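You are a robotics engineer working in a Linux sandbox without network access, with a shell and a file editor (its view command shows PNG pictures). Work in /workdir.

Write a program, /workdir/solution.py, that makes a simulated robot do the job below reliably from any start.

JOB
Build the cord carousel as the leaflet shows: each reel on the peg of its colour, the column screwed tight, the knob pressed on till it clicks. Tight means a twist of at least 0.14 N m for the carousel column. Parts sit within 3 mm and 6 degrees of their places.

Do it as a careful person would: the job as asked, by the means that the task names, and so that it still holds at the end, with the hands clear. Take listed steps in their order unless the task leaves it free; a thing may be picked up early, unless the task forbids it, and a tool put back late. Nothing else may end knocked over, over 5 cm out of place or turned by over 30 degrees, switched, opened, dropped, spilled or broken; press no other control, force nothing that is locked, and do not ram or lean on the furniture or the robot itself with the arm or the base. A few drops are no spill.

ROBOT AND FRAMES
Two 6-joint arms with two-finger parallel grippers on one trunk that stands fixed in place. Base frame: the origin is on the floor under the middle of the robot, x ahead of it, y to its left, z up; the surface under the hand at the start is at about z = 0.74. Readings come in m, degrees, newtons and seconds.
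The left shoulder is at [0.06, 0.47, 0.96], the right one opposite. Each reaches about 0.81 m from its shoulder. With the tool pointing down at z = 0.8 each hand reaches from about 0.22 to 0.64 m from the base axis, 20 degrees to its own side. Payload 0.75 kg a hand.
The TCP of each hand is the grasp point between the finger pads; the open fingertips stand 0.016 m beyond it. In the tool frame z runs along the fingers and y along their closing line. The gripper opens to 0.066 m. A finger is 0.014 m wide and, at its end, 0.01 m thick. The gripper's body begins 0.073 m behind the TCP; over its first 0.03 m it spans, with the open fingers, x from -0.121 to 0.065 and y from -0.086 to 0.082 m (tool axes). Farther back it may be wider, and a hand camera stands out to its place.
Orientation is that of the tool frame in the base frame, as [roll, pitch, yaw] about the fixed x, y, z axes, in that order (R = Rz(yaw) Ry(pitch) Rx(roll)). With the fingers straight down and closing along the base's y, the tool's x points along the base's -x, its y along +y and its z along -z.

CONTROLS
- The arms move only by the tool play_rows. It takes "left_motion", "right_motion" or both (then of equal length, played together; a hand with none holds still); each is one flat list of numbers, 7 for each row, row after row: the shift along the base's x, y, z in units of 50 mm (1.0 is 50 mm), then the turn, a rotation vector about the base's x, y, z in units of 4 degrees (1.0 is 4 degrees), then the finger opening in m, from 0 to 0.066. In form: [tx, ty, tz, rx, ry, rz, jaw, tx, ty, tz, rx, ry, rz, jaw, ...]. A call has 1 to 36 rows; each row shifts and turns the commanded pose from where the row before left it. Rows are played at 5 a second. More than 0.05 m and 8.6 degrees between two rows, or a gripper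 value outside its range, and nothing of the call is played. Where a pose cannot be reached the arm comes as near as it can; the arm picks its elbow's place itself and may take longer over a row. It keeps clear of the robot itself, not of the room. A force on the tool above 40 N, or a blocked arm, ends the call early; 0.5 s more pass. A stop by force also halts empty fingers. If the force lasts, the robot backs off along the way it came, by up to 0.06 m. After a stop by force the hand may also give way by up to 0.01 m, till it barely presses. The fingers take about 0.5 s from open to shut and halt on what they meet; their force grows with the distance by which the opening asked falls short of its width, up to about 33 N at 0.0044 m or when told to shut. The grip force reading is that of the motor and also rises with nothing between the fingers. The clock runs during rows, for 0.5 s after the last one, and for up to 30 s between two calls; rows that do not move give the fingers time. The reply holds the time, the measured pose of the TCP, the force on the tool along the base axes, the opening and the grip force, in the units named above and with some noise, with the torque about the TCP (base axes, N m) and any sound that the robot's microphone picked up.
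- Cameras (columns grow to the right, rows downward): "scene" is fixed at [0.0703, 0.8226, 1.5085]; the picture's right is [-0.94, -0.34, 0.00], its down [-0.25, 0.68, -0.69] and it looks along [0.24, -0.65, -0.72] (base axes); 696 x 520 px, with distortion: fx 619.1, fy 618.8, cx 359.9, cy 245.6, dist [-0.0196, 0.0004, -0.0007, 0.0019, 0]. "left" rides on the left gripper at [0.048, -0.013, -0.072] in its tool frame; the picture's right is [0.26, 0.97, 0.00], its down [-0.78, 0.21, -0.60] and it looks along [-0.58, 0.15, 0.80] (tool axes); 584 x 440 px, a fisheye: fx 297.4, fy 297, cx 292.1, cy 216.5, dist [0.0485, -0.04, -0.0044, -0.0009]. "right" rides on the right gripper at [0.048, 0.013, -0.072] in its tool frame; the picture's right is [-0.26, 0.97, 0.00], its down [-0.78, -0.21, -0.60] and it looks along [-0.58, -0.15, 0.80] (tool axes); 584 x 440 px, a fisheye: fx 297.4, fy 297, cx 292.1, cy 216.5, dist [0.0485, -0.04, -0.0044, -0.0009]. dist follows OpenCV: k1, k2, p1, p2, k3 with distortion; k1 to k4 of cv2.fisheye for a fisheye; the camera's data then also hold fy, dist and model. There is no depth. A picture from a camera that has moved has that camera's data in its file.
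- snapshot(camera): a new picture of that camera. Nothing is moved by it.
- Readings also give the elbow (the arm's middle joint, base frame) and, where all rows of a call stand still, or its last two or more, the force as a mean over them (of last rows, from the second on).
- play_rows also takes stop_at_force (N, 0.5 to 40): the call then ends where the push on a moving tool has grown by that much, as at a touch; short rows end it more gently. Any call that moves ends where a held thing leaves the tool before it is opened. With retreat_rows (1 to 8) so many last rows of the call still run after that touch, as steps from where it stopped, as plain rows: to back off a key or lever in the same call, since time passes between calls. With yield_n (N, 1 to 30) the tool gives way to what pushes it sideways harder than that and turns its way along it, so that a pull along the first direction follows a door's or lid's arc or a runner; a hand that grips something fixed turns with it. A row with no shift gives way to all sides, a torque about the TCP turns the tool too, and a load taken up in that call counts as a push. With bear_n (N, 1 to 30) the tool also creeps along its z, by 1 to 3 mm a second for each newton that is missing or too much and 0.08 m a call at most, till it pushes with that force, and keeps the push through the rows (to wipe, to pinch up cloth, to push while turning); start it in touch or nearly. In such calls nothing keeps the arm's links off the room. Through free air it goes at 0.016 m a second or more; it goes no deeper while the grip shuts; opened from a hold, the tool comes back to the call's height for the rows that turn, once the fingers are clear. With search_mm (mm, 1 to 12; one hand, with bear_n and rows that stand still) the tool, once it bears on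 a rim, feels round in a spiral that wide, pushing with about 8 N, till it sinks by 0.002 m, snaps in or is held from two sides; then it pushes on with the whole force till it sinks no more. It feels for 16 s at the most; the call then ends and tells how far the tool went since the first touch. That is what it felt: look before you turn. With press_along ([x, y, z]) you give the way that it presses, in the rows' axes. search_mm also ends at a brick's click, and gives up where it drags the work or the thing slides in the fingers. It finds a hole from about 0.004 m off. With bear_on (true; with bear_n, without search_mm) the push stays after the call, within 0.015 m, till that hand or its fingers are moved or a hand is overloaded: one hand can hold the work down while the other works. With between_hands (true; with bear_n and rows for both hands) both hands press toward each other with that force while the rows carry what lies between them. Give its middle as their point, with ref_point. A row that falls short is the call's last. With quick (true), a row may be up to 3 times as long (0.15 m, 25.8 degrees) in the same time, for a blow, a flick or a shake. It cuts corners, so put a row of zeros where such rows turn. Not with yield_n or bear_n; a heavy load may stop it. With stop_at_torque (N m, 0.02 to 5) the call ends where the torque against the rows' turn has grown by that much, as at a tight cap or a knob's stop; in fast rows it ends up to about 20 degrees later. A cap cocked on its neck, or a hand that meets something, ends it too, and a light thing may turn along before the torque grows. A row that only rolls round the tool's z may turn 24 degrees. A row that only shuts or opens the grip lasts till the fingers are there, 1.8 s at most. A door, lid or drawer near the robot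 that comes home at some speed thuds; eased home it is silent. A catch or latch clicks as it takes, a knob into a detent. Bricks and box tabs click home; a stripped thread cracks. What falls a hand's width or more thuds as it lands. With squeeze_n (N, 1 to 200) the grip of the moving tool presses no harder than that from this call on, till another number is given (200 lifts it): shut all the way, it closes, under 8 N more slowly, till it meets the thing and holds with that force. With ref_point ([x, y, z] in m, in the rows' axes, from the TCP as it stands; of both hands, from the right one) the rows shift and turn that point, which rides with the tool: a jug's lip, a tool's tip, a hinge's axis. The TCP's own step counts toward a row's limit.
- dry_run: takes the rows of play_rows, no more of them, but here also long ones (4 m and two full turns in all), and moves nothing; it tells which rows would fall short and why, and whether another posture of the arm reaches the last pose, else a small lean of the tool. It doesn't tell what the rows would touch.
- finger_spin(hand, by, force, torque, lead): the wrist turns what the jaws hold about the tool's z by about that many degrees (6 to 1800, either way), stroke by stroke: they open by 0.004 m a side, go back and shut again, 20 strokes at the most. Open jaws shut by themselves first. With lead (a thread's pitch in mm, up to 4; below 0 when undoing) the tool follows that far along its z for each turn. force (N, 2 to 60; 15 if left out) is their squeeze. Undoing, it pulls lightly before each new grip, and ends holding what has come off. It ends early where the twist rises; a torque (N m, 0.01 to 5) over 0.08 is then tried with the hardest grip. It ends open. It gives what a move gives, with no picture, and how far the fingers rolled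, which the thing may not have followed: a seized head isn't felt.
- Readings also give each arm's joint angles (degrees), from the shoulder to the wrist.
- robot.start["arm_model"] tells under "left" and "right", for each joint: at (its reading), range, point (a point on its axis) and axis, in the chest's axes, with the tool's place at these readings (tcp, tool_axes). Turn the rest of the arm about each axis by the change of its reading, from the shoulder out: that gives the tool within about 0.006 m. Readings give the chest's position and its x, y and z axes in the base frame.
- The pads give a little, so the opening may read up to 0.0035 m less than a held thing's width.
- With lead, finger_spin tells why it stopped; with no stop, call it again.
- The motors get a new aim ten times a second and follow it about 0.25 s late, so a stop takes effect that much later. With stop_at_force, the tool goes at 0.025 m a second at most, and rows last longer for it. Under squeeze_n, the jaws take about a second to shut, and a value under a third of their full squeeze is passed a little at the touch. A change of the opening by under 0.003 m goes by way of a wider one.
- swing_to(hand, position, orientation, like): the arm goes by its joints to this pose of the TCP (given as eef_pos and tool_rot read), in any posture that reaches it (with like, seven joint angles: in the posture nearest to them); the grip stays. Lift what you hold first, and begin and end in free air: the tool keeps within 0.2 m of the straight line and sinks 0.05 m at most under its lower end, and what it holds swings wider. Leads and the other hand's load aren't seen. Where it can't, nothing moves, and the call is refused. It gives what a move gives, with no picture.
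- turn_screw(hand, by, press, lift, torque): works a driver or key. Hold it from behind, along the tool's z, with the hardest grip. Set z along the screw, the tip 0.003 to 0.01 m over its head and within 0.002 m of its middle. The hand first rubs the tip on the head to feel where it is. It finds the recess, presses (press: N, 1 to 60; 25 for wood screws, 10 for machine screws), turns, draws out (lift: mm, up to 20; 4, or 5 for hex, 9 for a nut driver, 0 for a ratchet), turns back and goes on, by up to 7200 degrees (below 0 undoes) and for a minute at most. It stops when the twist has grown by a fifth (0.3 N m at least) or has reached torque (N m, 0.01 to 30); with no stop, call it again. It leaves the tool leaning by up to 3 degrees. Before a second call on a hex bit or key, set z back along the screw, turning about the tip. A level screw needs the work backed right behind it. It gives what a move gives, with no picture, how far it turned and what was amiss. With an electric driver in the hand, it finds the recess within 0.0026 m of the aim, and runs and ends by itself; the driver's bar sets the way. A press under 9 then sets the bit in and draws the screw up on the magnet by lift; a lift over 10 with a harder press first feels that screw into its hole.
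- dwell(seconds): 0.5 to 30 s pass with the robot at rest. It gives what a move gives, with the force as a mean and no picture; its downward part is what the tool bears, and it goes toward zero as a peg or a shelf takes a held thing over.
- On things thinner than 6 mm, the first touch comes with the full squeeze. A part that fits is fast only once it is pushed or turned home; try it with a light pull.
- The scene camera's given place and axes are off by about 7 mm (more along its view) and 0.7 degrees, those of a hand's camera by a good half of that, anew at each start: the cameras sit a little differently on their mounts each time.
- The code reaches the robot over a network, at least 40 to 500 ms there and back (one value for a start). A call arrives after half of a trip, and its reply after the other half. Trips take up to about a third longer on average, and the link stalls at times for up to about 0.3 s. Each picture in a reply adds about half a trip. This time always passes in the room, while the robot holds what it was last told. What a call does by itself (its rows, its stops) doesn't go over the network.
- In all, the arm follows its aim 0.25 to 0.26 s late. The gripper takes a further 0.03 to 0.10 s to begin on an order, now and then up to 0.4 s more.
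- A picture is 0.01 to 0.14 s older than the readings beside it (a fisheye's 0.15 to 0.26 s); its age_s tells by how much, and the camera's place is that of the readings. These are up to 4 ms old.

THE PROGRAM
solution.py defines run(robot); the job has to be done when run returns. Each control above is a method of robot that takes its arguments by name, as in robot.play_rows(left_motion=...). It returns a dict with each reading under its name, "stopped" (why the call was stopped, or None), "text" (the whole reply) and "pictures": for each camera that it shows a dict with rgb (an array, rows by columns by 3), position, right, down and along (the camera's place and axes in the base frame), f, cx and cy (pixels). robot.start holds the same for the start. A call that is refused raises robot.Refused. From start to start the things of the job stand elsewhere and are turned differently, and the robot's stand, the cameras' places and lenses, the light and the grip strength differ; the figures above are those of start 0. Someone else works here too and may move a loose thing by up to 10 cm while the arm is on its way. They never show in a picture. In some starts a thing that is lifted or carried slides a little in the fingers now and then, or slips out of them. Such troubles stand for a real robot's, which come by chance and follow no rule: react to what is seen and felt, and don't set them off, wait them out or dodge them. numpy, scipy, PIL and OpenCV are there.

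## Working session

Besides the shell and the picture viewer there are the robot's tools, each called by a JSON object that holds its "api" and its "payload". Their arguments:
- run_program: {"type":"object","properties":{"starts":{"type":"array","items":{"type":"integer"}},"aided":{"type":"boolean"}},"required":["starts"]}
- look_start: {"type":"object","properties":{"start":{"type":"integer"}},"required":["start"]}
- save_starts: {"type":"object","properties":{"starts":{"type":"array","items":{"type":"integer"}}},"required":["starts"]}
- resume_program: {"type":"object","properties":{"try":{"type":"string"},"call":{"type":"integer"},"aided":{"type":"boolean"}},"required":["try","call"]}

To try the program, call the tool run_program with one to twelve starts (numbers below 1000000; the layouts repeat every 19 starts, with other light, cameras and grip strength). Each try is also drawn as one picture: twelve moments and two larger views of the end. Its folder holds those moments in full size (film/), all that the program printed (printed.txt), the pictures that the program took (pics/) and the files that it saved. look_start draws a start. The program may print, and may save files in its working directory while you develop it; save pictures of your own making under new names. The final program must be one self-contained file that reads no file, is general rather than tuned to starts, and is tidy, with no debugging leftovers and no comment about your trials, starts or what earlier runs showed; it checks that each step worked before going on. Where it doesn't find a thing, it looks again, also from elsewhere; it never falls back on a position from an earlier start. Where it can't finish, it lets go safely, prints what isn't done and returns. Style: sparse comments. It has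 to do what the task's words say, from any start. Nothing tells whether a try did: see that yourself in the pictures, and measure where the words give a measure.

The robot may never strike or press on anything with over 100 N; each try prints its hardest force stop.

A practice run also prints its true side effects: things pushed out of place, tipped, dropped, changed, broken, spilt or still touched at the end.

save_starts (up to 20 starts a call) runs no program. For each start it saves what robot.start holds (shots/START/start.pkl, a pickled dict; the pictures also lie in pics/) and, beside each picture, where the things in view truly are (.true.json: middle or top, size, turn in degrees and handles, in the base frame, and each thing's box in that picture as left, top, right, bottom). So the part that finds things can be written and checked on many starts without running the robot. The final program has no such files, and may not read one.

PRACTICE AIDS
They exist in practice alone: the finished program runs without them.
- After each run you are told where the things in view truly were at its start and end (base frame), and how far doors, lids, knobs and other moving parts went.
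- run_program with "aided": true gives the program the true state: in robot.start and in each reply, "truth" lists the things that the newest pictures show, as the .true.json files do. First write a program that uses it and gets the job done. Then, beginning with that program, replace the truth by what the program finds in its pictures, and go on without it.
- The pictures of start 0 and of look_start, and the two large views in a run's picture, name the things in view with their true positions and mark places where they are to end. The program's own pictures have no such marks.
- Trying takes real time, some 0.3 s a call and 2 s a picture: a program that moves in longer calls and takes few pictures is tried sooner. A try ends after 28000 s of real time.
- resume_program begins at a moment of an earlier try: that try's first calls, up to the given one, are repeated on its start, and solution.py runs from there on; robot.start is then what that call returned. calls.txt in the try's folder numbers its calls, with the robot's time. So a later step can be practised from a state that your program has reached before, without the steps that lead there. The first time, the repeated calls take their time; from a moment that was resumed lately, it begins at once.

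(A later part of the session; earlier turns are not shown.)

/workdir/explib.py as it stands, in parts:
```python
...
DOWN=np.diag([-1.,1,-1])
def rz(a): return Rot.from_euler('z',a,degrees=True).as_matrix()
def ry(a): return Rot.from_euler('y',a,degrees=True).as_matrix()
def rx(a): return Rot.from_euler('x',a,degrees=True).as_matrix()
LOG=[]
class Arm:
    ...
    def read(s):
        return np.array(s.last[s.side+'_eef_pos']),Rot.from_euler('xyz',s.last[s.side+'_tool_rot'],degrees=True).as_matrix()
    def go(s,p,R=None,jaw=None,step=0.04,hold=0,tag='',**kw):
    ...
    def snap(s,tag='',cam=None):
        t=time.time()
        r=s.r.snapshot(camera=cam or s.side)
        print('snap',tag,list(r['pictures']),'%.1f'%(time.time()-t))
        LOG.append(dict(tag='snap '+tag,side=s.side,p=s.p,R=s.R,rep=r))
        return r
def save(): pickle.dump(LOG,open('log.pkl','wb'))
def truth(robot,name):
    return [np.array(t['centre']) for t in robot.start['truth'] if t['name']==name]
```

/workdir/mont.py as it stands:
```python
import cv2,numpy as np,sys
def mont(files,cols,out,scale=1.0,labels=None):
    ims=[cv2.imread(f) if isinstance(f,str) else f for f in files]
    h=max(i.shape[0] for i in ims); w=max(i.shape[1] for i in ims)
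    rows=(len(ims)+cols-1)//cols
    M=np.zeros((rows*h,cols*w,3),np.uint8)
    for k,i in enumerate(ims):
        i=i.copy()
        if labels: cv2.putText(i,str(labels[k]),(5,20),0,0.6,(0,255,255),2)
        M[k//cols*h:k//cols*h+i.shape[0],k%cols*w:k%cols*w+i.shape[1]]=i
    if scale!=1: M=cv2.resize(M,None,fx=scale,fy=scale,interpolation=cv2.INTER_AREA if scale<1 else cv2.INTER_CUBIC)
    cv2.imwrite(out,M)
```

View /workdir/v/a.png

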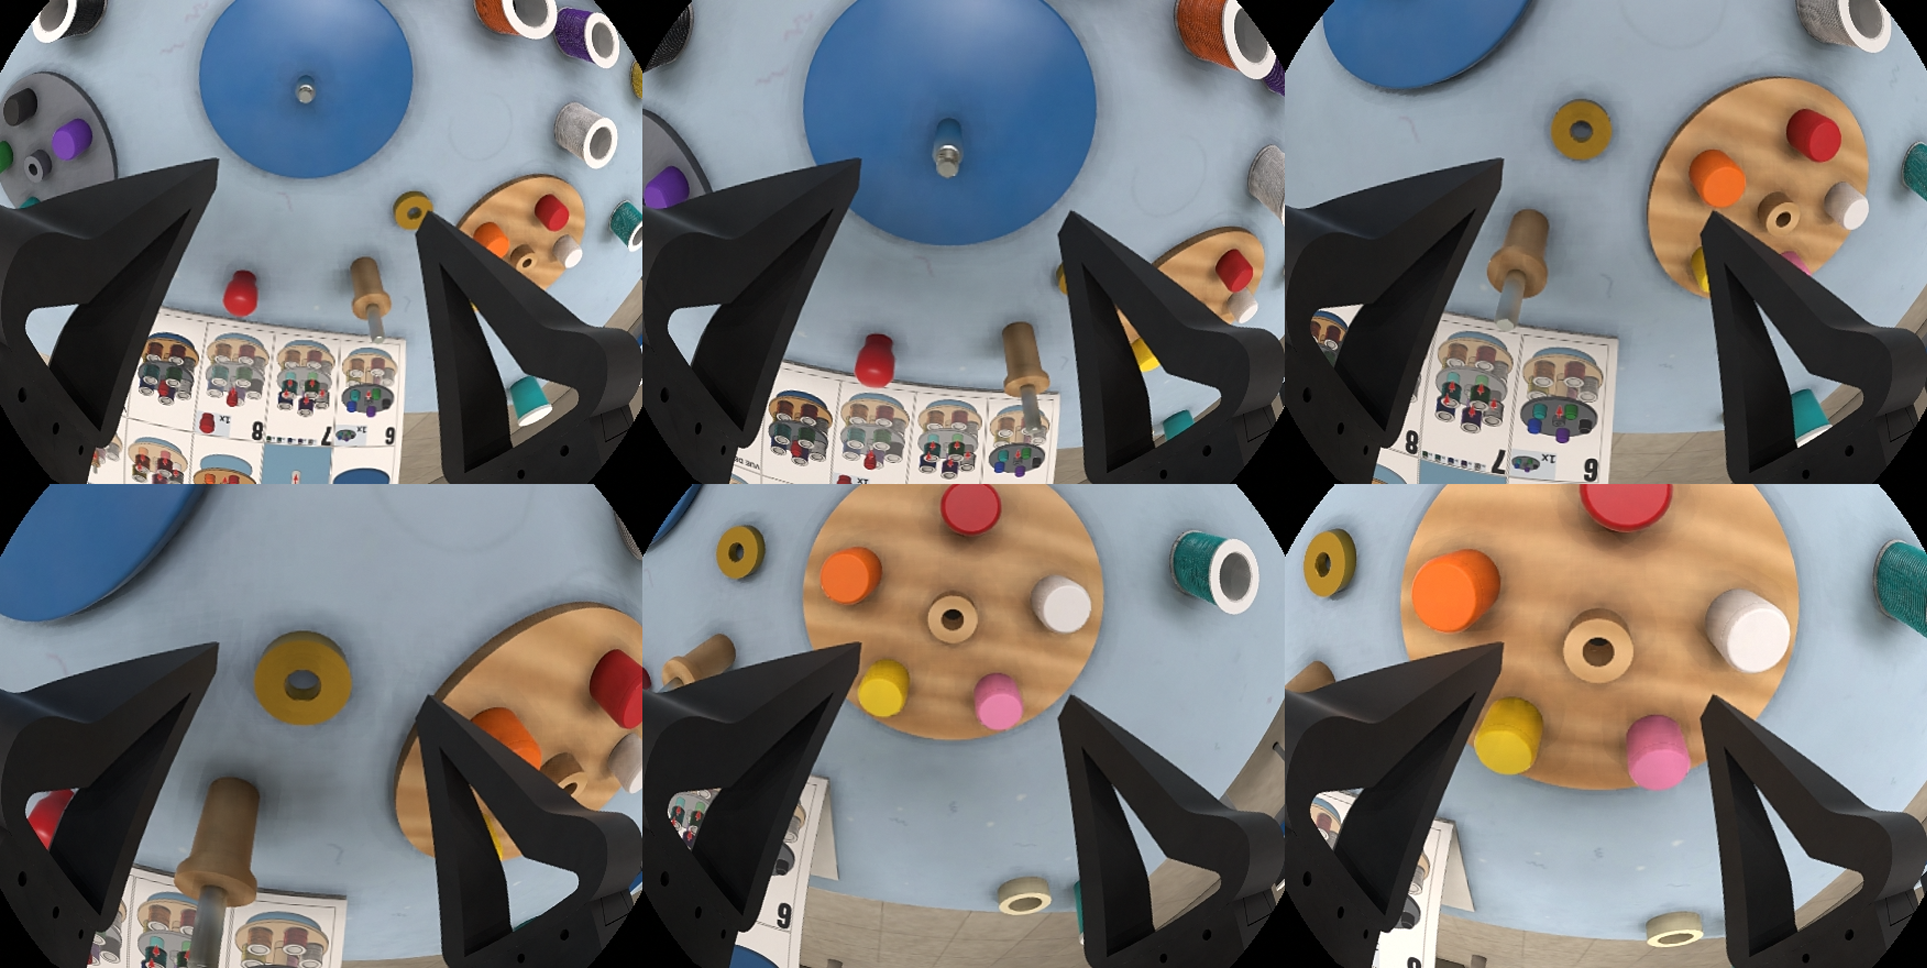

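View /workdir/v/b.png

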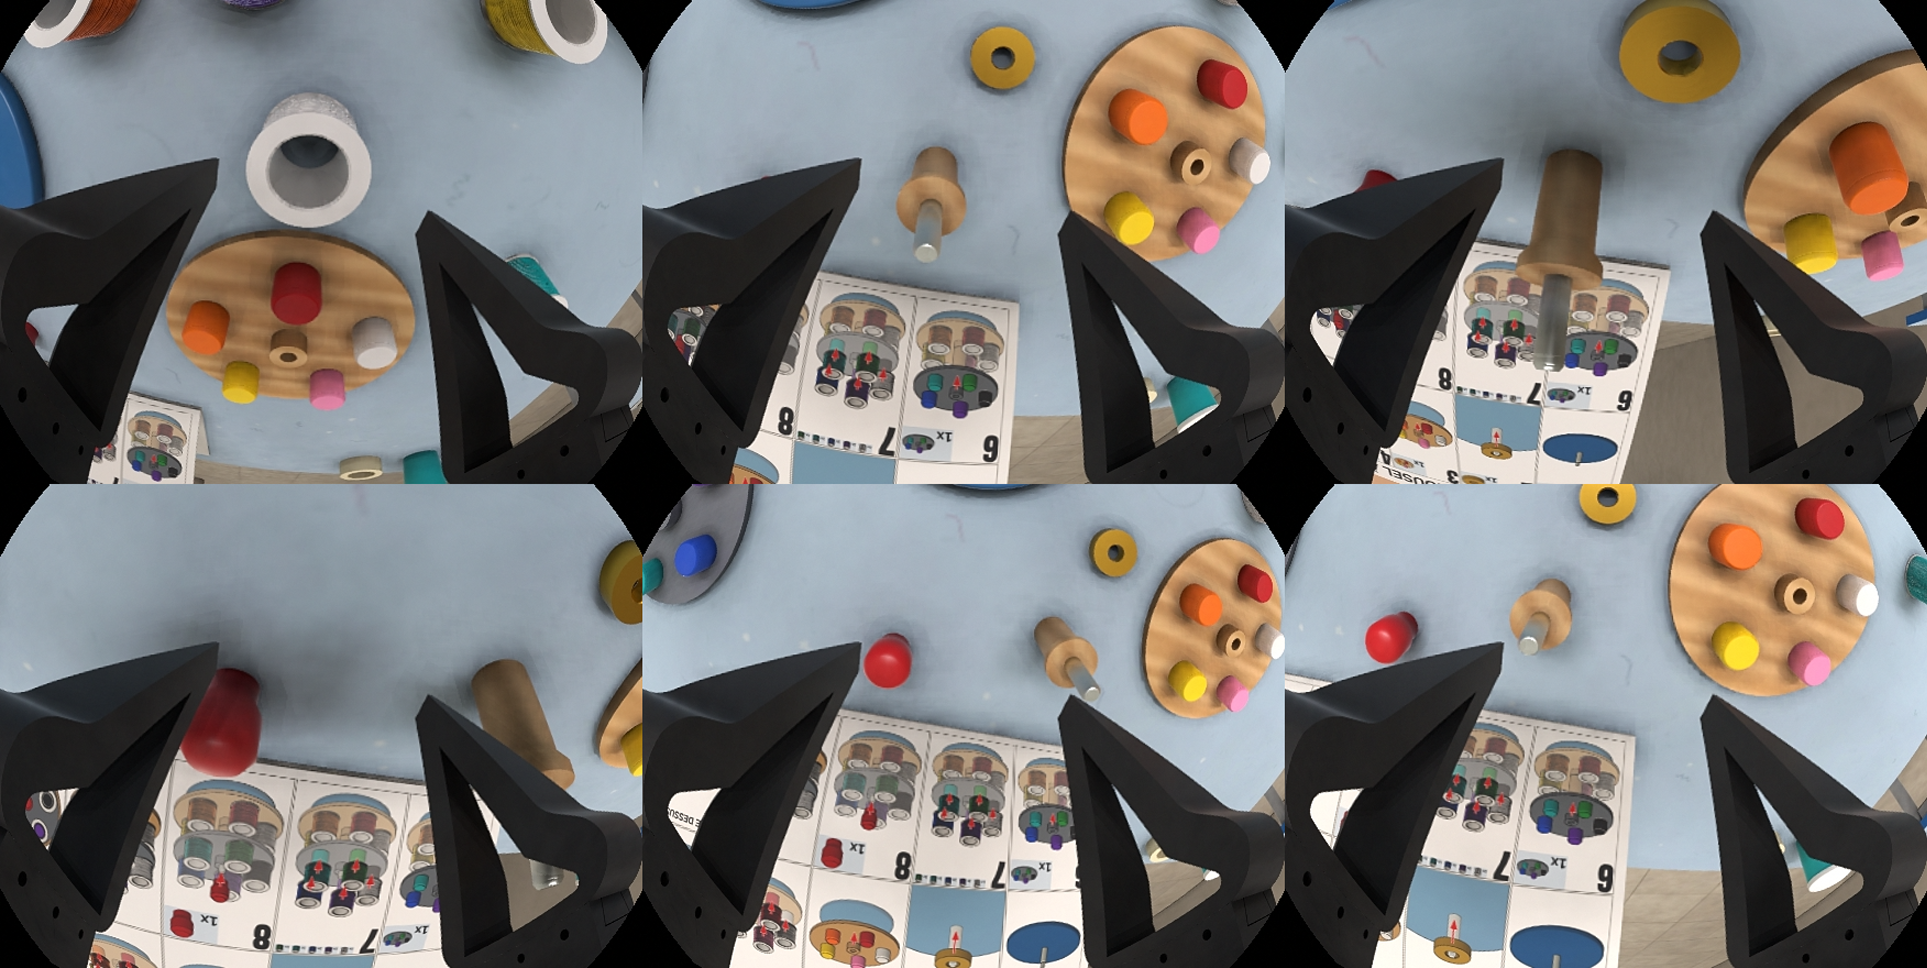

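```bash
cd /workdir; cat > kin.py <<'E'
import numpy as np
from scipy.spatial.transform import Rotation as Rot
def rz(a):
    c,s=np.cos(np.radians(a)),np.sin(np.radians(a)); return np.array([[c,-s,0],[s,c,0],[0,0,1.]])
def ry(a):
    c,s=np.cos(np.radians(a)),np.sin(np.radians(a)); return np.array([[c,0,s],[0,1.,0],[-s,0,c]])
def rx(a):
    c,s=np.cos(np.radians(a)),np.sin(np.radians(a)); return np.array([[1.,0,0],[0,c,-s],[0,s,c]])
SG={'left':-1,'right':1}
T0=np.array([[0,0,1.],[0,1,0],[-1,0,0]])
def fk(side,q,L=0.2):
    g=SG[side]
    R=rz(g*q[0])@ry(q[1]); p=np.array([0.06,-g*0.47,0.96])+R@[0.06,0,0.3]
    R=R@ry(q[2]-90); p=p+R@[0.3,0,0]
    R=R@rx(g*q[3])@ry(q[4])@rx(g*q[5])
    return p+R@[L,0,0],R@T0
def q6(rep,side):
    q=rep[side+'_joint angles']; return np.array(q[:2]+q[3:])
E
python3 -c "
from kin import *
import pickle,json
np.set_printoptions(precision=1,suppress=True,linewidth=200)
L=pickle.load(open('runs/002_start0/log.pkl','rb'))
for l in L:
    if l['tag'].startswith('snap'): continue
    r=l['rep']
    for s in ['left']+(['right'] if l is L[0] else []):
        p,R=fk(s,q6(r,s)); Q=Rot.from_euler('xyz',r[s+'_tool_rot'],degrees=True).as_matrix()
        print(s,q6(r,s),(p-r[s+'_eef_pos'])*1000,Rot.from_matrix(R@Q.T).as_rotvec(degrees=True))
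print([ (k,v) for k,v in L[1]['rep'].items() if k not in('truth','pictures')])
for s in range(19):
    T={}
    for c in ['scene','left','right']:
        for t in json.load(open(f'shots/{s}/pics/000_{c}.true.json'))['things']:
            T[(t['name'],tuple(t['centre']))]=t
    D=lambda c:(np.hypot(c[0]-.06,c[1]-.47),np.hypot(c[0]-.06,c[1]+.47))
    print(s,' '.join(f\"{n.split()[0][:2]}{n.split()[-1][:4]}:{D(c)[0]:.2f}/{D(c)[1]:.2f}\" for (n,c) in sorted(T) if 'reel' not in n),'reels',np.array(sorted(100*min(D(c)) for n,c in T if 'reel' in n)).astype(int))
"
```

```text
left [46.1 28.6 75.7  0.  76.  45.9] [-0.  -0.4 -0. ] [-0.1  0.  -0.1]
right [ 61.6  23.9  55.5   0.1 101.6  61.3] [-0.   0.5 -0.2] [0.1 0.1 0. ]
left [47.2 32.4 84.8  0.  62.3 47.1] [ 0.1 -0.7 -0.6] [-0.1  0.1 -0.1]
left [29.2 29.8 84.7  0.1 67.2 29.3] [-0.  -0.2 -0.8] [-0.   0.1  0.1]
left [29.8 36.6 90.8  0.1 52.1 29.6] [-0.1 -0.5 -0.9] [-0.   0.1 -0. ]
left [29.5 30.  84.5  0.1 67.1 29.3] [ 0.4 -0.2 -0.4] [0. 0. 0.]
left [10.7 24.4 92.8  0.4 63.9 10.5] [ 0.7 -0.7 -0.5] [-0.  -0.1 -0. ]
left [10.7 29.6 96.8  0.4 53.2 10.4] [ 0.2 -0.4 -0.7] [ 0.   0.1 -0.1]
left [10.7 24.3 93.6  0.4 63.6 10.4] [ 0.6 -0.4 -0.3] [ 0.  -0.1 -0. ]
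left [ 19.1   7.2 129.9   0.4  43.3  18.7] [ 0.3 -0.2 -0.4] [-0.   0.1 -0. ]
left [28.8 39.1 67.8  0.3 73.3 28.6] [-0.1 -0.1 -1.1] [ 0.   0.1 -0. ]
left [ 36.7  31.8 102.7 -40.2  27.4  69.3] [ 0.  -0.1 -0.9] [ 0.1  0.1 -0.1]
left [30.1 33.3 72.2 -0.1 74.2 29.9] [ 0.1 -0.3 -1.2] [ 0.   0.1 -0. ]
left [35.9 62.1 18.   0.  99.3 35.6] [-0.1 -0.4 -0.5] [-0.  0.  0.]
left [ 40.1  49.7  66.8 -16.5  50.1  49.2] [ 0.2 -0.3 -0.5] [ 0.  0. -0.]
left [ 36.2  62.1  15.2  -0.5 101.6  35.9] [ 0.3 -0.  -0.8] [0. 0. 0.]
left [ 36.2  62.5  14.7  -0.7 102.   35.9] [ 0.3  0.3 -0.7] [-0.   0.1 -0.1]
left [25.6 38.3 61.8 -0.4 79.3 25.8] [ 0.1 -0.6 -0.7] [-0.   0.1 -0.1]
left [12.6 29.7 76.9  0.1 73.3 12.8] [ 0.5 -0.  -0.7] [-0.  0.  0.]
left [ 23.3   5.1 100.2   7.2  91.7  22.3] [ 0.  -0.3 -0.5] [ 0.   0.1 -0.2]
[('stopped', None), ('text', 'taken'), ('taken', '')]
0 cacolu:0.56/0.84 cafoot:0.48/0.67 caknob:0.65/0.78 laturn:0.44/0.96 smturn:0.73/0.55 thring:0.48/0.82 reels [18 24 30 31 35 35 36 43 44 48]
1 cacolu:0.74/0.72 cafoot:0.53/0.66 caknob:0.66/0.84 laturn:0.51/0.92 smturn:0.83/0.59 thring:0.53/0.53 reels [26 26 30 34 35 36 37 41 45 47]
2 cacolu:0.76/0.57 cafoot:0.56/0.50 caknob:0.64/0.73 laturn:0.54/0.89 smturn:0.87/0.41 thring:0.48/0.64 reels [24 25 29 30 36 36 43 55 57 68]
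3 cacolu:0.41/0.88 cafoot:0.46/0.76 caknob:0.67/0.85 laturn:0.53/1.11 smturn:0.71/0.63 thring:0.59/0.99 reels [25 29 32 33 38 39 44 47 49 53]
4 cacolu:0.40/0.61 cafoot:0.53/0.59 caknob:0.65/0.76 laturn:0.47/0.85 smturn:0.78/0.53 thring:0.55/0.74 reels [20 22 28 31 33 37 38 39 40 40]
5 cacolu:0.66/0.70 cafoot:0.51/0.67 caknob:0.70/0.81 laturn:0.53/0.97 smturn:0.80/0.63 thring:0.45/0.60 reels [24 26 35 37 39 41 42 46 48 51]
6 cacolu:0.65/0.71 cafoot:0.55/0.63 caknob:0.51/0.80 laturn:0.52/0.98 smturn:0.84/0.58 thring:0.66/0.84 reels [24 26 29 32 35 37 38 42 48 50]
7 cacolu:0.67/0.65 cafoot:0.47/0.72 caknob:0.67/0.80 laturn:0.48/0.97 smturn:0.81/0.56 thring:0.69/0.73 reels [20 28 29 32 36 38 43 44 50 55]
8 cacolu:0.73/0.73 cafoot:0.51/0.60 caknob:0.66/0.71 laturn:0.50/0.87 smturn:0.84/0.54 thring:0.60/0.75 reels [19 27 27 31 32 35 35 38 44 46]
9 cacolu:0.75/0.67 cafoot:0.58/0.66 caknob:0.69/0.77 laturn:0.61/0.92 smturn:0.95/0.59 thring:0.51/0.58 reels [33 34 34 37 38 41 45 46 47 53]
10 cacolu:0.57/0.71 cafoot:0.52/0.60 caknob:0.59/0.44 laturn:0.43/0.92 smturn:0.79/0.55 thring:0.66/0.62 reels [20 22 30 31 33 37 40 41 48 64]
11 cacolu:0.62/0.69 cafoot:0.43/0.69 caknob:0.55/0.55 laturn:0.53/1.04 smturn:0.77/0.55 thring:0.50/0.78 reels [23 29 31 33 36 38 43 50 59 65]
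12 cacolu:0.64/0.83 cafoot:0.47/0.69 caknob:0.55/0.83 laturn:0.50/0.97 smturn:0.65/0.53 thring:0.62/0.72 reels [20 21 27 30 32 34 34 36 50 51]
13 cacolu:0.70/0.46 cafoot:0.59/0.55 caknob:0.49/0.69 laturn:0.59/0.86 smturn:0.96/0.51 thring:0.67/0.71 reels [26 33 35 36 39 39 39 44 45 64]
14 cacolu:0.63/0.82 cafoot:0.51/0.74 caknob:0.56/0.88 laturn:0.59/1.07 smturn:0.77/0.68 thring:0.39/0.98 reels [31 33 33 42 42 45 48 49 50 57]
15 cacolu:0.54/0.83 cafoot:0.47/0.71 caknob:0.67/0.76 laturn:0.45/0.96 smturn:0.80/0.59 thring:0.59/0.74 reels [24 27 32 36 38 44 45 52 57 62]
16 cacolu:0.53/0.48 cafoot:0.57/0.56 caknob:0.71/0.60 laturn:0.52/0.85 smturn:0.91/0.56 thring:0.41/0.72 reels [18 20 26 30 31 33 37 38 39 42]
17 cacolu:0.45/0.63 cafoot:0.63/0.65 caknob:0.44/0.76 laturn:0.57/0.88 smturn:0.88/0.65 thring:0.71/0.76 reels [30 36 36 41 41 42 47 47 48 52]
18 cacolu:0.61/0.67 cafoot:0.49/0.64 caknob:0.62/0.82 laturn:0.45/0.89 smturn:0.75/0.56 thring:0.57/0.73 reels [19 25 26 29 31 34 38 44 46 46]
```

```bash
cd /workdir; cat >> kin.py <<'E'
LIM=np.array([[-175,175],[-104,70],[2,178],[-175,175],[-105,126],[-175,175.]])
U=np.hypot(.06,.3); UA=np.degrees(np.arctan2(.06,.3))
def ik(side,p,R,L=0.2):
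    g=SG[side]
    w=np.asarray(p)-L*R[:,2]-[0.06,-g*0.47,0.96]
    az=np.degrees(np.arctan2(w[1],w[0])); r=np.hypot(w[0],w[1]); d=np.hypot(r,w[2])
    if d>=U+0.3 or d<0.02: return None
    a=np.degrees(np.arccos((U*U+d*d-.09)/(2*U*d))); b=np.degrees(np.arccos((U*U+.09-d*d)/(2*U*.3)))
    q2=np.degrees(np.arctan2(r,w[2]))-a-UA; q3=180-b+UA
    q3=180-b+UA
    M=(rz(az)@ry(q2+q3-90)).T@R@T0.T
    q5=np.degrees(np.arccos(np.clip(M[0,0],-1,1)))
    q4=np.degrees(np.arctan2(M[1,0],-M[2,0])); q6=np.degrees(np.arctan2(M[0,1],M[0,2]))
    return np.array([g*az,q2,q3,g*q4,q5,g*q6])
E
python3 -c "
from kin import *
import pickle,json
np.set_printoptions(precision=2,suppress=True,linewidth=200)
L=pickle.load(open('runs/002_start0/log.pkl','rb'))
prev=None
for l in L[:22]:
    if l['tag'].startswith('snap'): continue
    r=l['rep']; s='left'
    Q=Rot.from_euler('xyz',r[s+'_tool_rot'],degrees=True).as_matrix()
    qm=ik(s,r[s+'_eef_pos'],Q); qc=ik(s,l['p'],l['R'])
    if qc is None: continue
    print(q6(r,s),qm-q6(r,s),'move',None if prev is None else np.sign(qc-prev),'err',qm-qc); prev=qm
"
```

```text
[46.1 28.6 75.7  0.  76.  45.9] [-0.01 -0.02  0.03 -0.07  0.04  0.1 ] move None err [ 0.09 -0.54  0.78 -0.07  0.11  0.01]
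[47.2 32.4 84.8  0.  62.3 47.1] [-0.01 -0.15  0.14 -0.1   0.02  0.14] move [ 1.  1.  1.  1. -1.  1.] err [-0.   -0.77  0.4  -0.1  -0.12  0.04]
[29.2 29.8 84.7  0.1 67.2 29.3] [ 0.02 -0.13  0.06 -0.11 -0.01  0.02] move [-1. -1. -1.  1.  1. -1.] err [-0.09  0.63  1.64 -0.01 -0.65  0.  ]
[29.8 36.6 90.8  0.1 52.1 29.6] [-0.03 -0.17  0.12 -0.08 -0.03  0.06] move [ 1.  1.  1.  1. -1.  1.] err [-0.14 -0.79  0.63  0.02 -0.43 -0.25]
[29.5 30.  84.5  0.1 67.1 29.3] [ 0.01 -0.13  0.14 -0.02 -0.04 -0.03] move [-1. -1. -1. -1.  1. -1.] err [ 0.2   0.83  1.52  0.08 -0.79 -0.05]
[10.7 24.4 92.8  0.4 63.9 10.5] [-0.06 -0.15  0.15 -0.04  0.06 -0.01] move [-1. -1.  1. -1. -1. -1.] err [-0.26  0.82  0.4   0.36 -0.06 -0.42]
[10.7 29.6 96.8  0.4 53.2 10.4] [-0.04 -0.16  0.12 -0.   -0.03  0.02] move [ 1.  1.  1. -1. -1.  1.] err [-0.25 -0.84  0.62  0.4  -0.25 -0.49]
[10.7 24.3 93.6  0.4 63.6 10.4] [-0.05 -0.1   0.11  0.04  0.05 -0.04] move [ 1. -1. -1. -1.  1.  1.] err [-0.25  0.77  1.16  0.44 -0.37 -0.55]
[ 19.1   7.2 129.9   0.4  43.3  18.7] [ 0.03 -0.15  0.09 -0.07  0.    0.09] move [ 1. -1.  1. -1. -1.  1.] err [-0.21 -0.3   0.22  0.33  0.42 -0.55]
[28.8 39.1 67.8  0.3 73.3 28.6] [-0.01 -0.17  0.07 -0.02 -0.03  0.01] move [ 1.  1. -1. -1.  1.  1.] err [-0.21 -0.7   1.5   0.28 -0.72 -0.39]
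[ 36.7  31.8 102.7 -40.2  27.4  69.3] [ 0.   -0.16  0.12 -0.16 -0.05  0.22] move [ 1. -1.  1. -1. -1.  1.] err [-0.17  0.89  0.75 -0.81 -0.76  0.44]
[30.1 33.3 72.2 -0.1 74.2 29.9] [-0.02 -0.18  0.07 -0.02  0.    0.01] move [-1.  1. -1.  1.  1. -1.] err [-0.01 -1.01  1.99 -0.12 -1.38 -0.18]
```

```bash
cd /workdir; python3 - <<'E'
s=open('explib.py').read()
s=s.replace("def rz(a): return Rot.from_euler('z',a,degrees=True).as_matrix()\ndef ry(a): return Rot.from_euler('y',a,degrees=True).as_matrix()\ndef rx(a): return Rot.from_euler('x',a,degrees=True).as_matrix()\n","")
s+='''
def azim(side,p): return np.degrees(np.arctan2(p[1]+SG[side]*0.47,p[0]-0.06))
def pose(side,p,tilt=0,spin=0): return rz(azim(side,p))@ry(-tilt)@rz(spin)@DOWN
def back(side,p,d,z):
    a=np.radians(azim(side,p)); return np.array([p[0]-d*np.cos(a),p[1]-d*np.sin(a),z])
def ok(side,p,R):
    q=ik(side,p,R); return q is not None and q[2]>22 and np.all(q>LIM[:,0]+3) and np.all(q<LIM[:,1]-3)
'''
open('explib.py','w').write(s)
E
cat > e2.py <<'E'
def run(robot):
    L=Arm(robot,'left'); R=Arm(robot,'right')
    def visit(A,p,Q,tag):
        if not ok(A.side,p,Q): print('skip',tag); return
        A.go(p,Q,tag=tag,hold=2); A.snap(tag)
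    def up(A): A.go([A.p[0],A.p[1],0.93])
    R.go([0.30,-0.3,1.0],DOWN)
    foot=truth(robot,'carousel foot')[0]; col=truth(robot,'carousel column')[0]; knob=truth(robot,'carousel knob')[0]
    big=truth(robot,'large turntable')[0]; small=truth(robot,'small turntable')[0]
    for A,c,tag,zs in [(L,foot,'foot',[(0,0.0,0.80),(20,0.01,0.805),(42,0.02,0.815)]),(L,big,'big',[(0,0.0,0.80),(20,0.01,0.80),(40,0.03,0.81)]),(L,knob,'knob',[(25,0.01,0.80),(35,0.02,0.80)]),(R,small,'small',[(0,0.0,0.85),(0,0.0,0.80),(20,0.01,0.80),(40,0.03,0.81)])]:
        t0=zs[0][0]
        p=back(A.side,c,0.03,0.90); A.go(p,pose(A.side,p,t0))
        for t,d,z in zs:
            p=back(A.side,c,d,z); visit(A,p,pose(A.side,p,t),tag)
        up(A)
    p=back('left',col,0.03,0.92); L.go(p,pose('left',p,0))
    for t,d,z in [(0,0.0,0.85),(20,0.0,0.83),(45,0.01,0.825)]:
        p=back('left',col,d,z); visit(L,p,pose('left',p,t),'col')
    up(L)
    c=np.array([0.41,0.541,0.76])
    p=back('left',c,0.03,0.92); L.go(p,pose('left',p,0))
    for t,d,z in [(0,0.048,0.86),(0,0.0,0.80),(20,0.01,0.80),(40,0.04,0.795)]:
        p=back('left',c,d,z); visit(L,p,pose('left',p,t),'reel')
    up(L)
    p=np.array([0.40,0.10,0.95]); L.go(p,rz(0)@DOWN)
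    p=np.array([0.36,-0.07,0.96]); R.go([0.33,-0.2,0.98],pose('right',p,50)); visit(R,p,pose('right',p,55),'grip x')
    L.go(L.p,rz(-90)@DOWN,hold=2); R.snap('grip y')
    for j in (0.049,0.036,0.024,0.012,0.0):
        L.go(L.p,jaw=j,hold=3); L.snap('jaw%g'%j)
    R.snap('grip shut'); R.snap('scene','scene')
    save()
E
cat kin.py explib.py e2.py > solution.py
```

```text
(no output)
```

{"api": "run_program", "payload": {"starts": [0], "aided": true}}

```text
start 0: the program ran to its end; ended at 88 s after 57 calls; force stops 0; side effects: none; picture: runs/003_start0/film.png
truly, at the start (base frame, m): carousel foot middle [0.386, 0.118, 0.775], turned -91.0 degrees; thrust ring middle [0.475, 0.237, 0.745], turned -86.0 degrees; large turntable middle [0.496, 0.386, 0.757], turned -86.0 degrees; satin cord reel middle [0.257, -0.069, 0.763], turned -79.0 degrees; satin cord reel middle [0.278, 0.247, 0.763], turned -69.0 degrees; satin cord reel middle [0.241, 0.457, 0.763], turned 102.0 degrees; satin cord reel middle [0.314, -0.225, 0.763], turned -141.0 degrees; satin cord reel middle [0.345, 0.37, 0.763], turned 70.0 degrees; small turntable middle [0.486, -0.126, 0.757], turned -5.0 degrees; satin cord reel middle [0.26, 0.082, 0.763], turned -88.0 degrees; satin cord reel middle [0.41, 0.541, 0.763], turned 147.0 degrees; satin cord reel middle [0.261, 0.161, 0.763], turned 89.0 degrees; satin cord reel middle [0.261, 0.327, 0.763], turned 13.0 degrees; satin cord reel middle [0.341, -0.077, 0.763], turned 74.0 degrees; carousel column middle [0.553, 0.215, 0.787], turned -92.0 degrees; carousel knob middle [0.594, 0.096, 0.761], turned -56.0 degrees
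truly, at the end (base frame, m): carousel foot middle [0.386, 0.118, 0.775], turned -91.0 degrees; thrust ring middle [0.475, 0.237, 0.745], turned -86.0 degrees; large turntable middle [0.496, 0.386, 0.757], turned -86.0 degrees; satin cord reel middle [0.257, -0.069, 0.763], turned -79.0 degrees; satin cord reel middle [0.278, 0.247, 0.763], turned -69.0 degrees; satin cord reel middle [0.241, 0.457, 0.763], turned 102.0 degrees; satin cord reel middle [0.314, -0.225, 0.763], turned -141.0 degrees; satin cord reel middle [0.345, 0.37, 0.763], turned 70.0 degrees; small turntable middle [0.532, -0.161, 0.757], turned -5.0 degrees; satin cord reel middle [0.26, 0.082, 0.763], turned -88.0 degrees; satin cord reel middle [0.41, 0.541, 0.763], turned 147.0 degrees; satin cord reel middle [0.261, 0.161, 0.763], turned 89.0 degrees; satin cord reel middle [0.261, 0.327, 0.763], turned 13.0 degrees; satin cord reel middle [0.341, -0.077, 0.763], turned 74.0 degrees; carousel column middle [0.553, 0.215, 0.787], turned -92.0 degrees; carousel knob middle [0.594, 0.096, 0.761], turned -56.0 degrees
4.5  0.3] [ 0.3  1.  -0.6] F [-9.9, -8.3, -1.9] op 0.0661 None [] 1.0
small right t 34.6 err [-3.7 -4.7 -0.2] [ 0.1  1.3 -0.3] F [-9.2, -8.2, 0.8] op 0.0661 None [] 1.6
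snap small ['right'] 1.7
small right t 37.1 err [-1.2 -2.4  4.1] [ 0.7  0.6 -0.3] F [2.3, 1.7, 3.3] op 0.0661 None [] 1.2
snap small ['right'] 1.7
small right t 39.8 err [ -5.3  -4.6 -10.3] [-0.3  2.   0.1] F [9.3, 8.3, -4.5] op 0.0661 None [] 1.0
snap small ['right'] 1.7
skip small
 right t 42.2 err [ -4.7  -3.6 -15. ] [-0.4  2.3  0.3] F [0.1, 0.8, -4.9] op 0.0661 None [] 0.8
 left t 44.2 err [-1.4  1.6 -3.8] [-0.7  0.5 -0. ] F [-9.6, 4.6, -1.8] op 0.0661 None [] 1.0
col left t 45.9 err [-4.1  4.1 -1.9] [-0.4  0.7 -0. ] F [-13.7, 6.9, 0.9] op 0.0661 None [] 0.8
snap col ['left'] 1.9
col left t 48.5 err [ -4.6   2.7 -14.9] [ 0.1  1.8 -0.4] F [14.1, -7.5, -5.9] op 0.0661 None [] 1.0
snap col ['left'] 1.4
skip col
 left t 50.8 err [ -4.6   2.5 -19.8] [ 0.2  2.2 -0.3] F [0.4, 0.0, -6.4] op 0.0661 None [] 0.8
 left t 53.8 err [ 0.5 -1.3 -0.3] [-0.9 -0.2  0.2] F [9.8, 0.9, -2.6] op 0.0661 None [] 1.3
reel left t 55.6 err [ 0.3 -0.4  7. ] [-0.6 -0.7  0.1] F [2.0, 0.0, 4.3] op 0.0661 None [] 1.2
snap reel ['left'] 1.5
reel left t 58.0 err [-5.1 -1.5  1.5] [-0.7  0.2  0.1] F [-7.3, -1.2, 3.9] op 0.0661 None [] 0.9
snap reel ['left'] 1.3
reel left t 60.7 err [-3.  -0.9 -2. ] [-0.8  0.5 -0.2] F [8.6, 1.1, -5.1] op 0.0661 None [] 0.9
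snap reel ['left'] 1.6
skip reel
 left t 63.2 err [-3.9 -1.4 -6.9] [-0.9  0.7 -0.2] F [0.4, -0.8, -5.0] op 0.0661 None [] 1.2
 left t 66.3 err [-1.7  3.3 -2.8] [ 0.2 -0.3 -0.3] F [-9.2, 8.9, -2.8] op 0.0661 None [] 1.6
 right t 68.3 err [0.3 0.6 2.2] [-0.1  0.9  1.1] F [5.9, 4.2, 1.1] op 0.0661 None [] 1.4
skip grip x
 left t 72.1 err [-2.   1.5 -1.5] [-0.1  1.4  0.1] F [-7.7, 8.8, -0.8] op 0.0661 None [] 2.0
snap grip y ['right'] 1.8
 left t 74.7 err [-1.8  1.3 -1.5] [-0.1  1.3  0.1] F [-8.0, 7.5, -0.3] op 0.0488 None [] 1.2
snap jaw0.049 ['left'] 1.7
 left t 77.5 err [-1.6  1.2 -1.6] [-0.1  1.3  0.1] F [-1.9, 2.6, 0.8] op 0.0359 None [] 1.1
snap jaw0.036 ['left'] 1.6
 left t 80.2 err [-1.4  1.2 -1.9] [-0.1  1.3  0.1] F [-4.1, 4.3, -0.8] op 0.0238 None [] 0.9
snap jaw0.024 ['left'] 1.4
 left t 82.9 err [-1.3  1.2 -1.9] [-0.1  1.3  0.1] F [-4.8, 3.8, -1.1] op 0.0121 None [] 0.9
snap jaw0.012 ['left'] 1.5
 left t 85.5 err [-1.1  1.2 -2. ] [-0.1  1.3  0.1] F [-4.2, 4.4, -1.0] op 0.0002 None [] 0.9
snap jaw0 ['left'] 1.3
snap grip shut ['right'] 1.4
snap scene ['scene'] 1.2
```

```bash
cd /workdir; grep -E "skip|snap" runs/003_start0/printed.txt | tr '\n' ';'; python3 -c "
from mont import *
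import pickle
L=[l for l in pickle.load(open('runs/003_start0/log.pkl','rb')) if l['tag'].startswith('snap')]
I=[list(l['rep']['pictures'].values())[0]['rgb'][:,:,::-1] for l in L]
T=[f'{i} '+l['tag'] for i,l in enumerate(L)]
print(len(I))
mont(I[:12],4,f'v/a.png',.85,T[:12]); mont(I[12:],4,f'v/b.png',.7,T[12:])
"
```

```text
snap foot ['left'] 1.9;snap foot ['left'] 1.6;skip foot;snap big ['left'] 1.5;snap big ['left'] 1.6;skip big;snap knob ['left'] 1.4;snap knob ['left'] 1.4;snap small ['right'] 1.7;snap small ['right'] 1.7;snap small ['right'] 1.7;skip small;snap col ['left'] 1.9;snap col ['left'] 1.4;skip col;snap reel ['left'] 1.5;snap reel ['left'] 1.3;snap reel ['left'] 1.6;skip reel;skip grip x;snap grip y ['right'] 1.8;snap jaw0.049 ['left'] 1.7;snap jaw0.036 ['left'] 1.6;snap jaw0.024 ['left'] 1.4;snap jaw0.012 ['left'] 1.5;snap jaw0 ['left'] 1.3;snap grip shut ['right'] 1.4;snap scene ['scene'] 1.2;22
```

View /workdir/v/a.png

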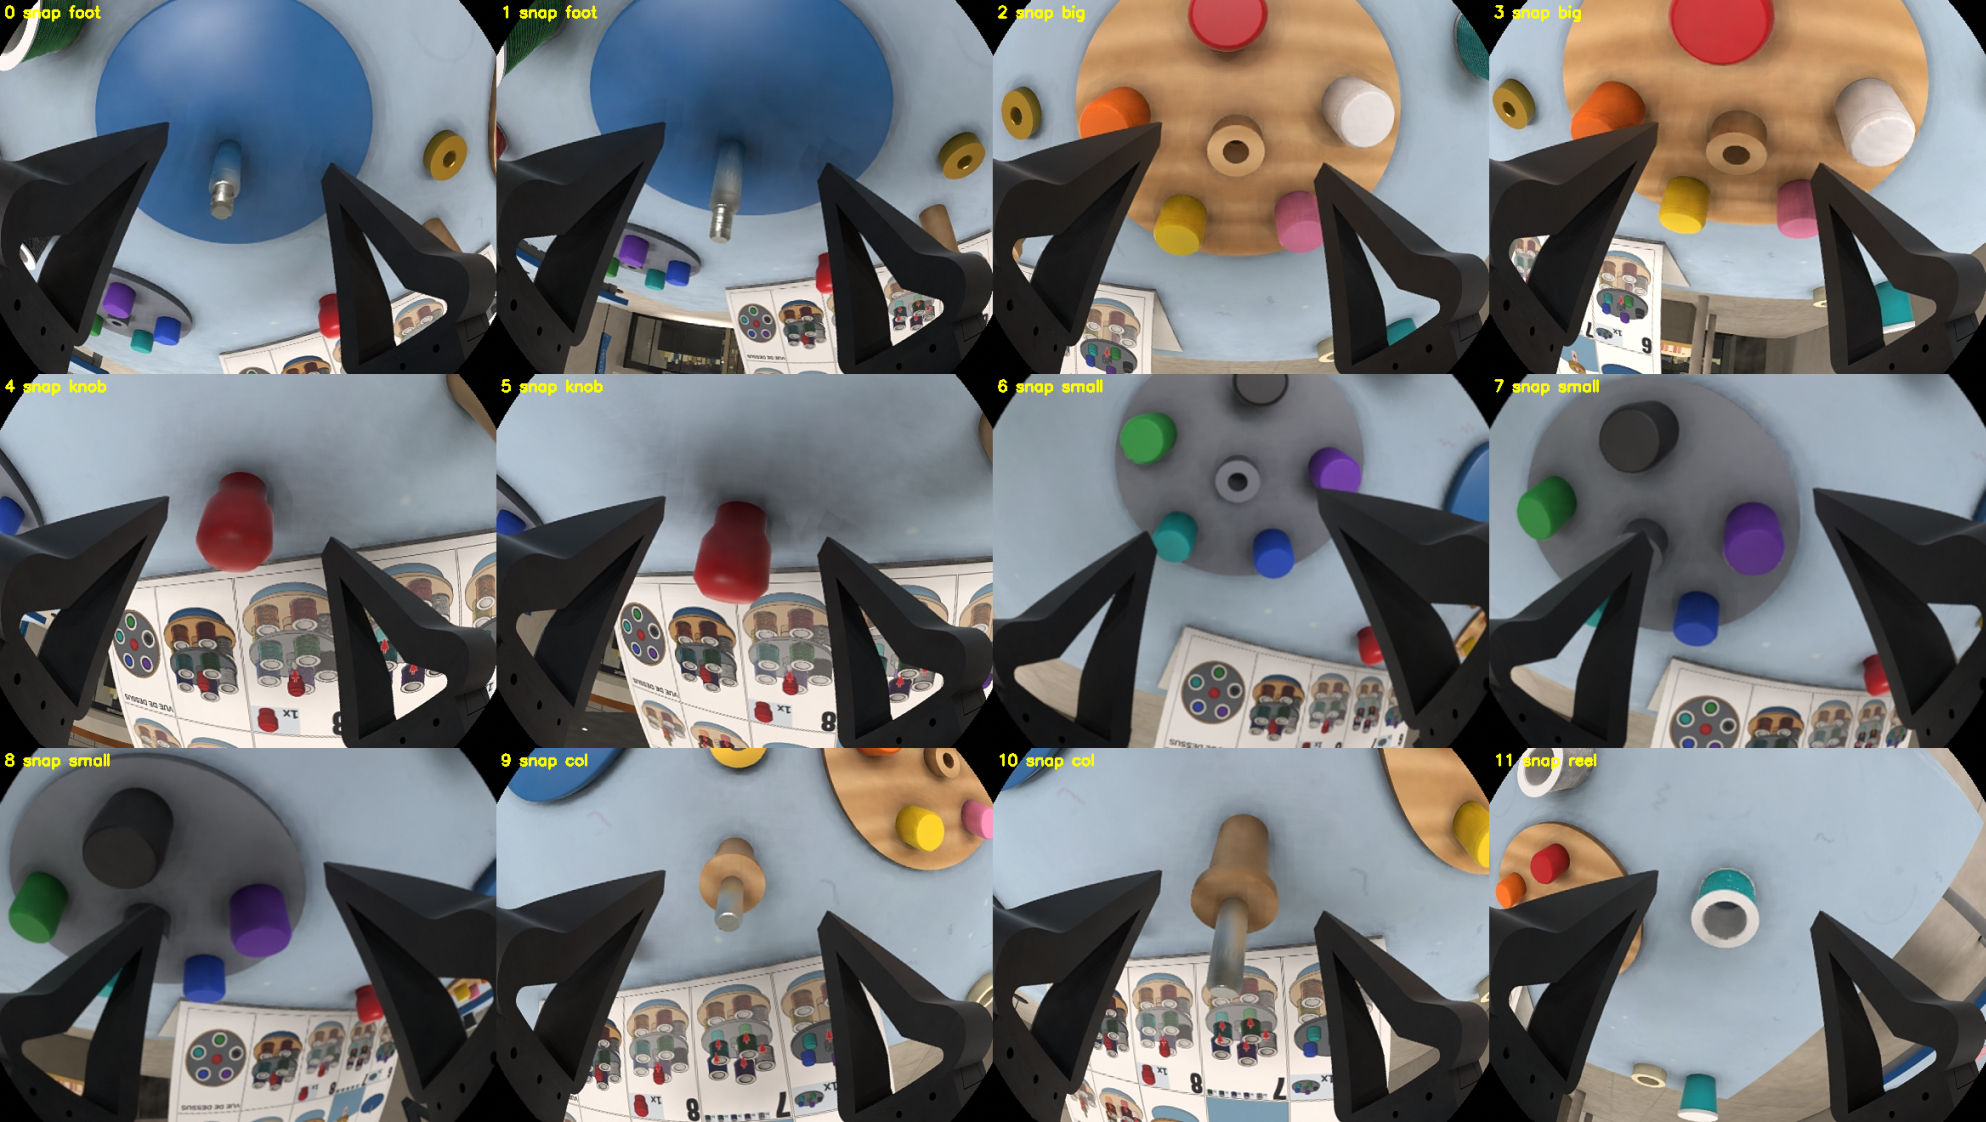

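View /workdir/v/b.png

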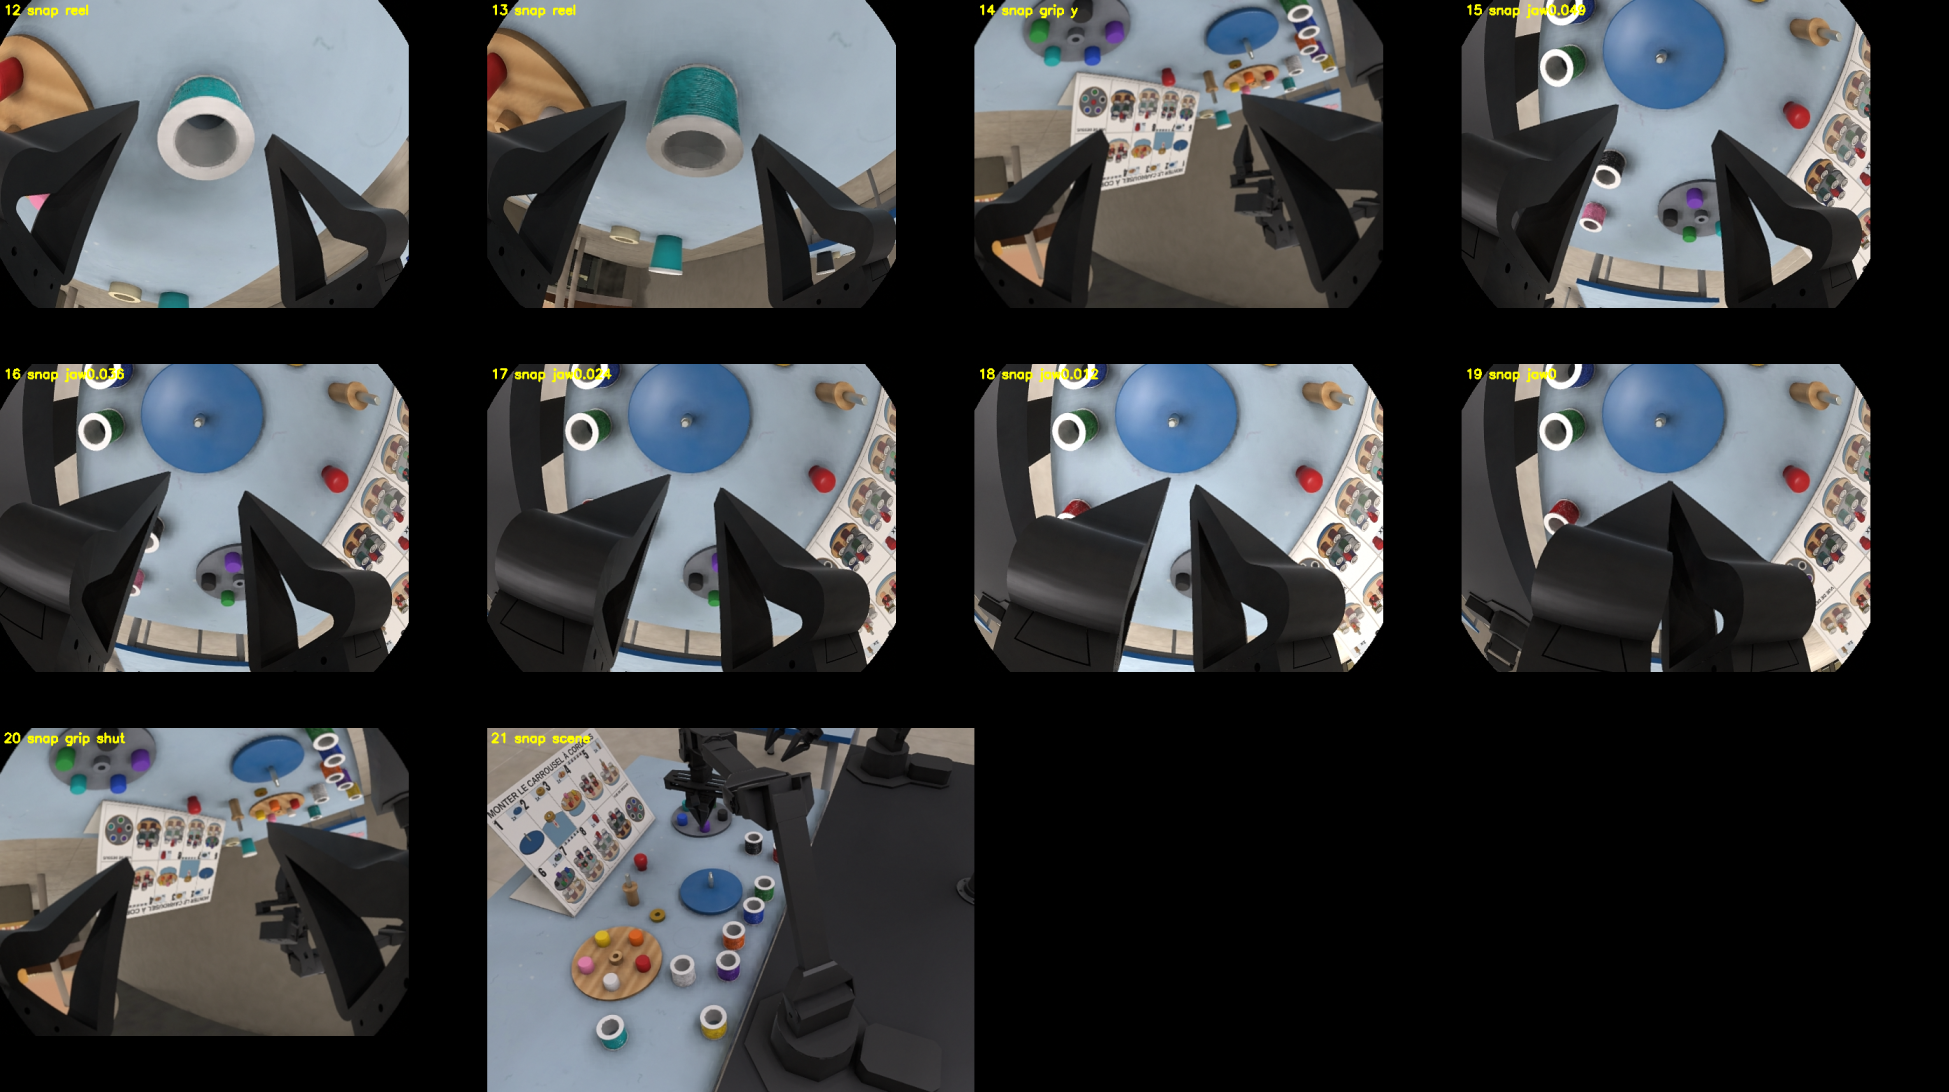

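```bash
cd /workdir; python3 -c "
from mont import *
import pickle
L=[l for l in pickle.load(open('runs/003_start0/log.pkl','rb')) if l['tag'].startswith('snap')]
I=[list(l['rep']['pictures'].values())[0]['rgb'][:,:,::-1] for l in L]
L2=[l for l in pickle.load(open('runs/002_start0/log.pkl','rb')) if l['tag'].startswith('snap')]
J=[list(l['rep']['pictures'].values())[0]['rgb'][:,:,::-1] for l in L2]
def c(im,x,y,w=160,h=160): return cv2.resize(im[y-h//2:y+h//2,x-w//2:x+w//2],(480,480),interpolation=cv2.INTER_CUBIC)
mont([c(I[0],265,210),c(I[1],270,220),c(I[3],290,170),c(I[3],450,140),c(I[5],280,210),c(J[8],260,220,240,240),c(I[13],295,170,200,200),c(J[3],275,180),c(I[10],280,180,240,240),c(I[12],290,180,200,200),c(I[2],280,170),c(I[6],290,130)],4,'v/a.png')
"
```

```text
(no output)
```

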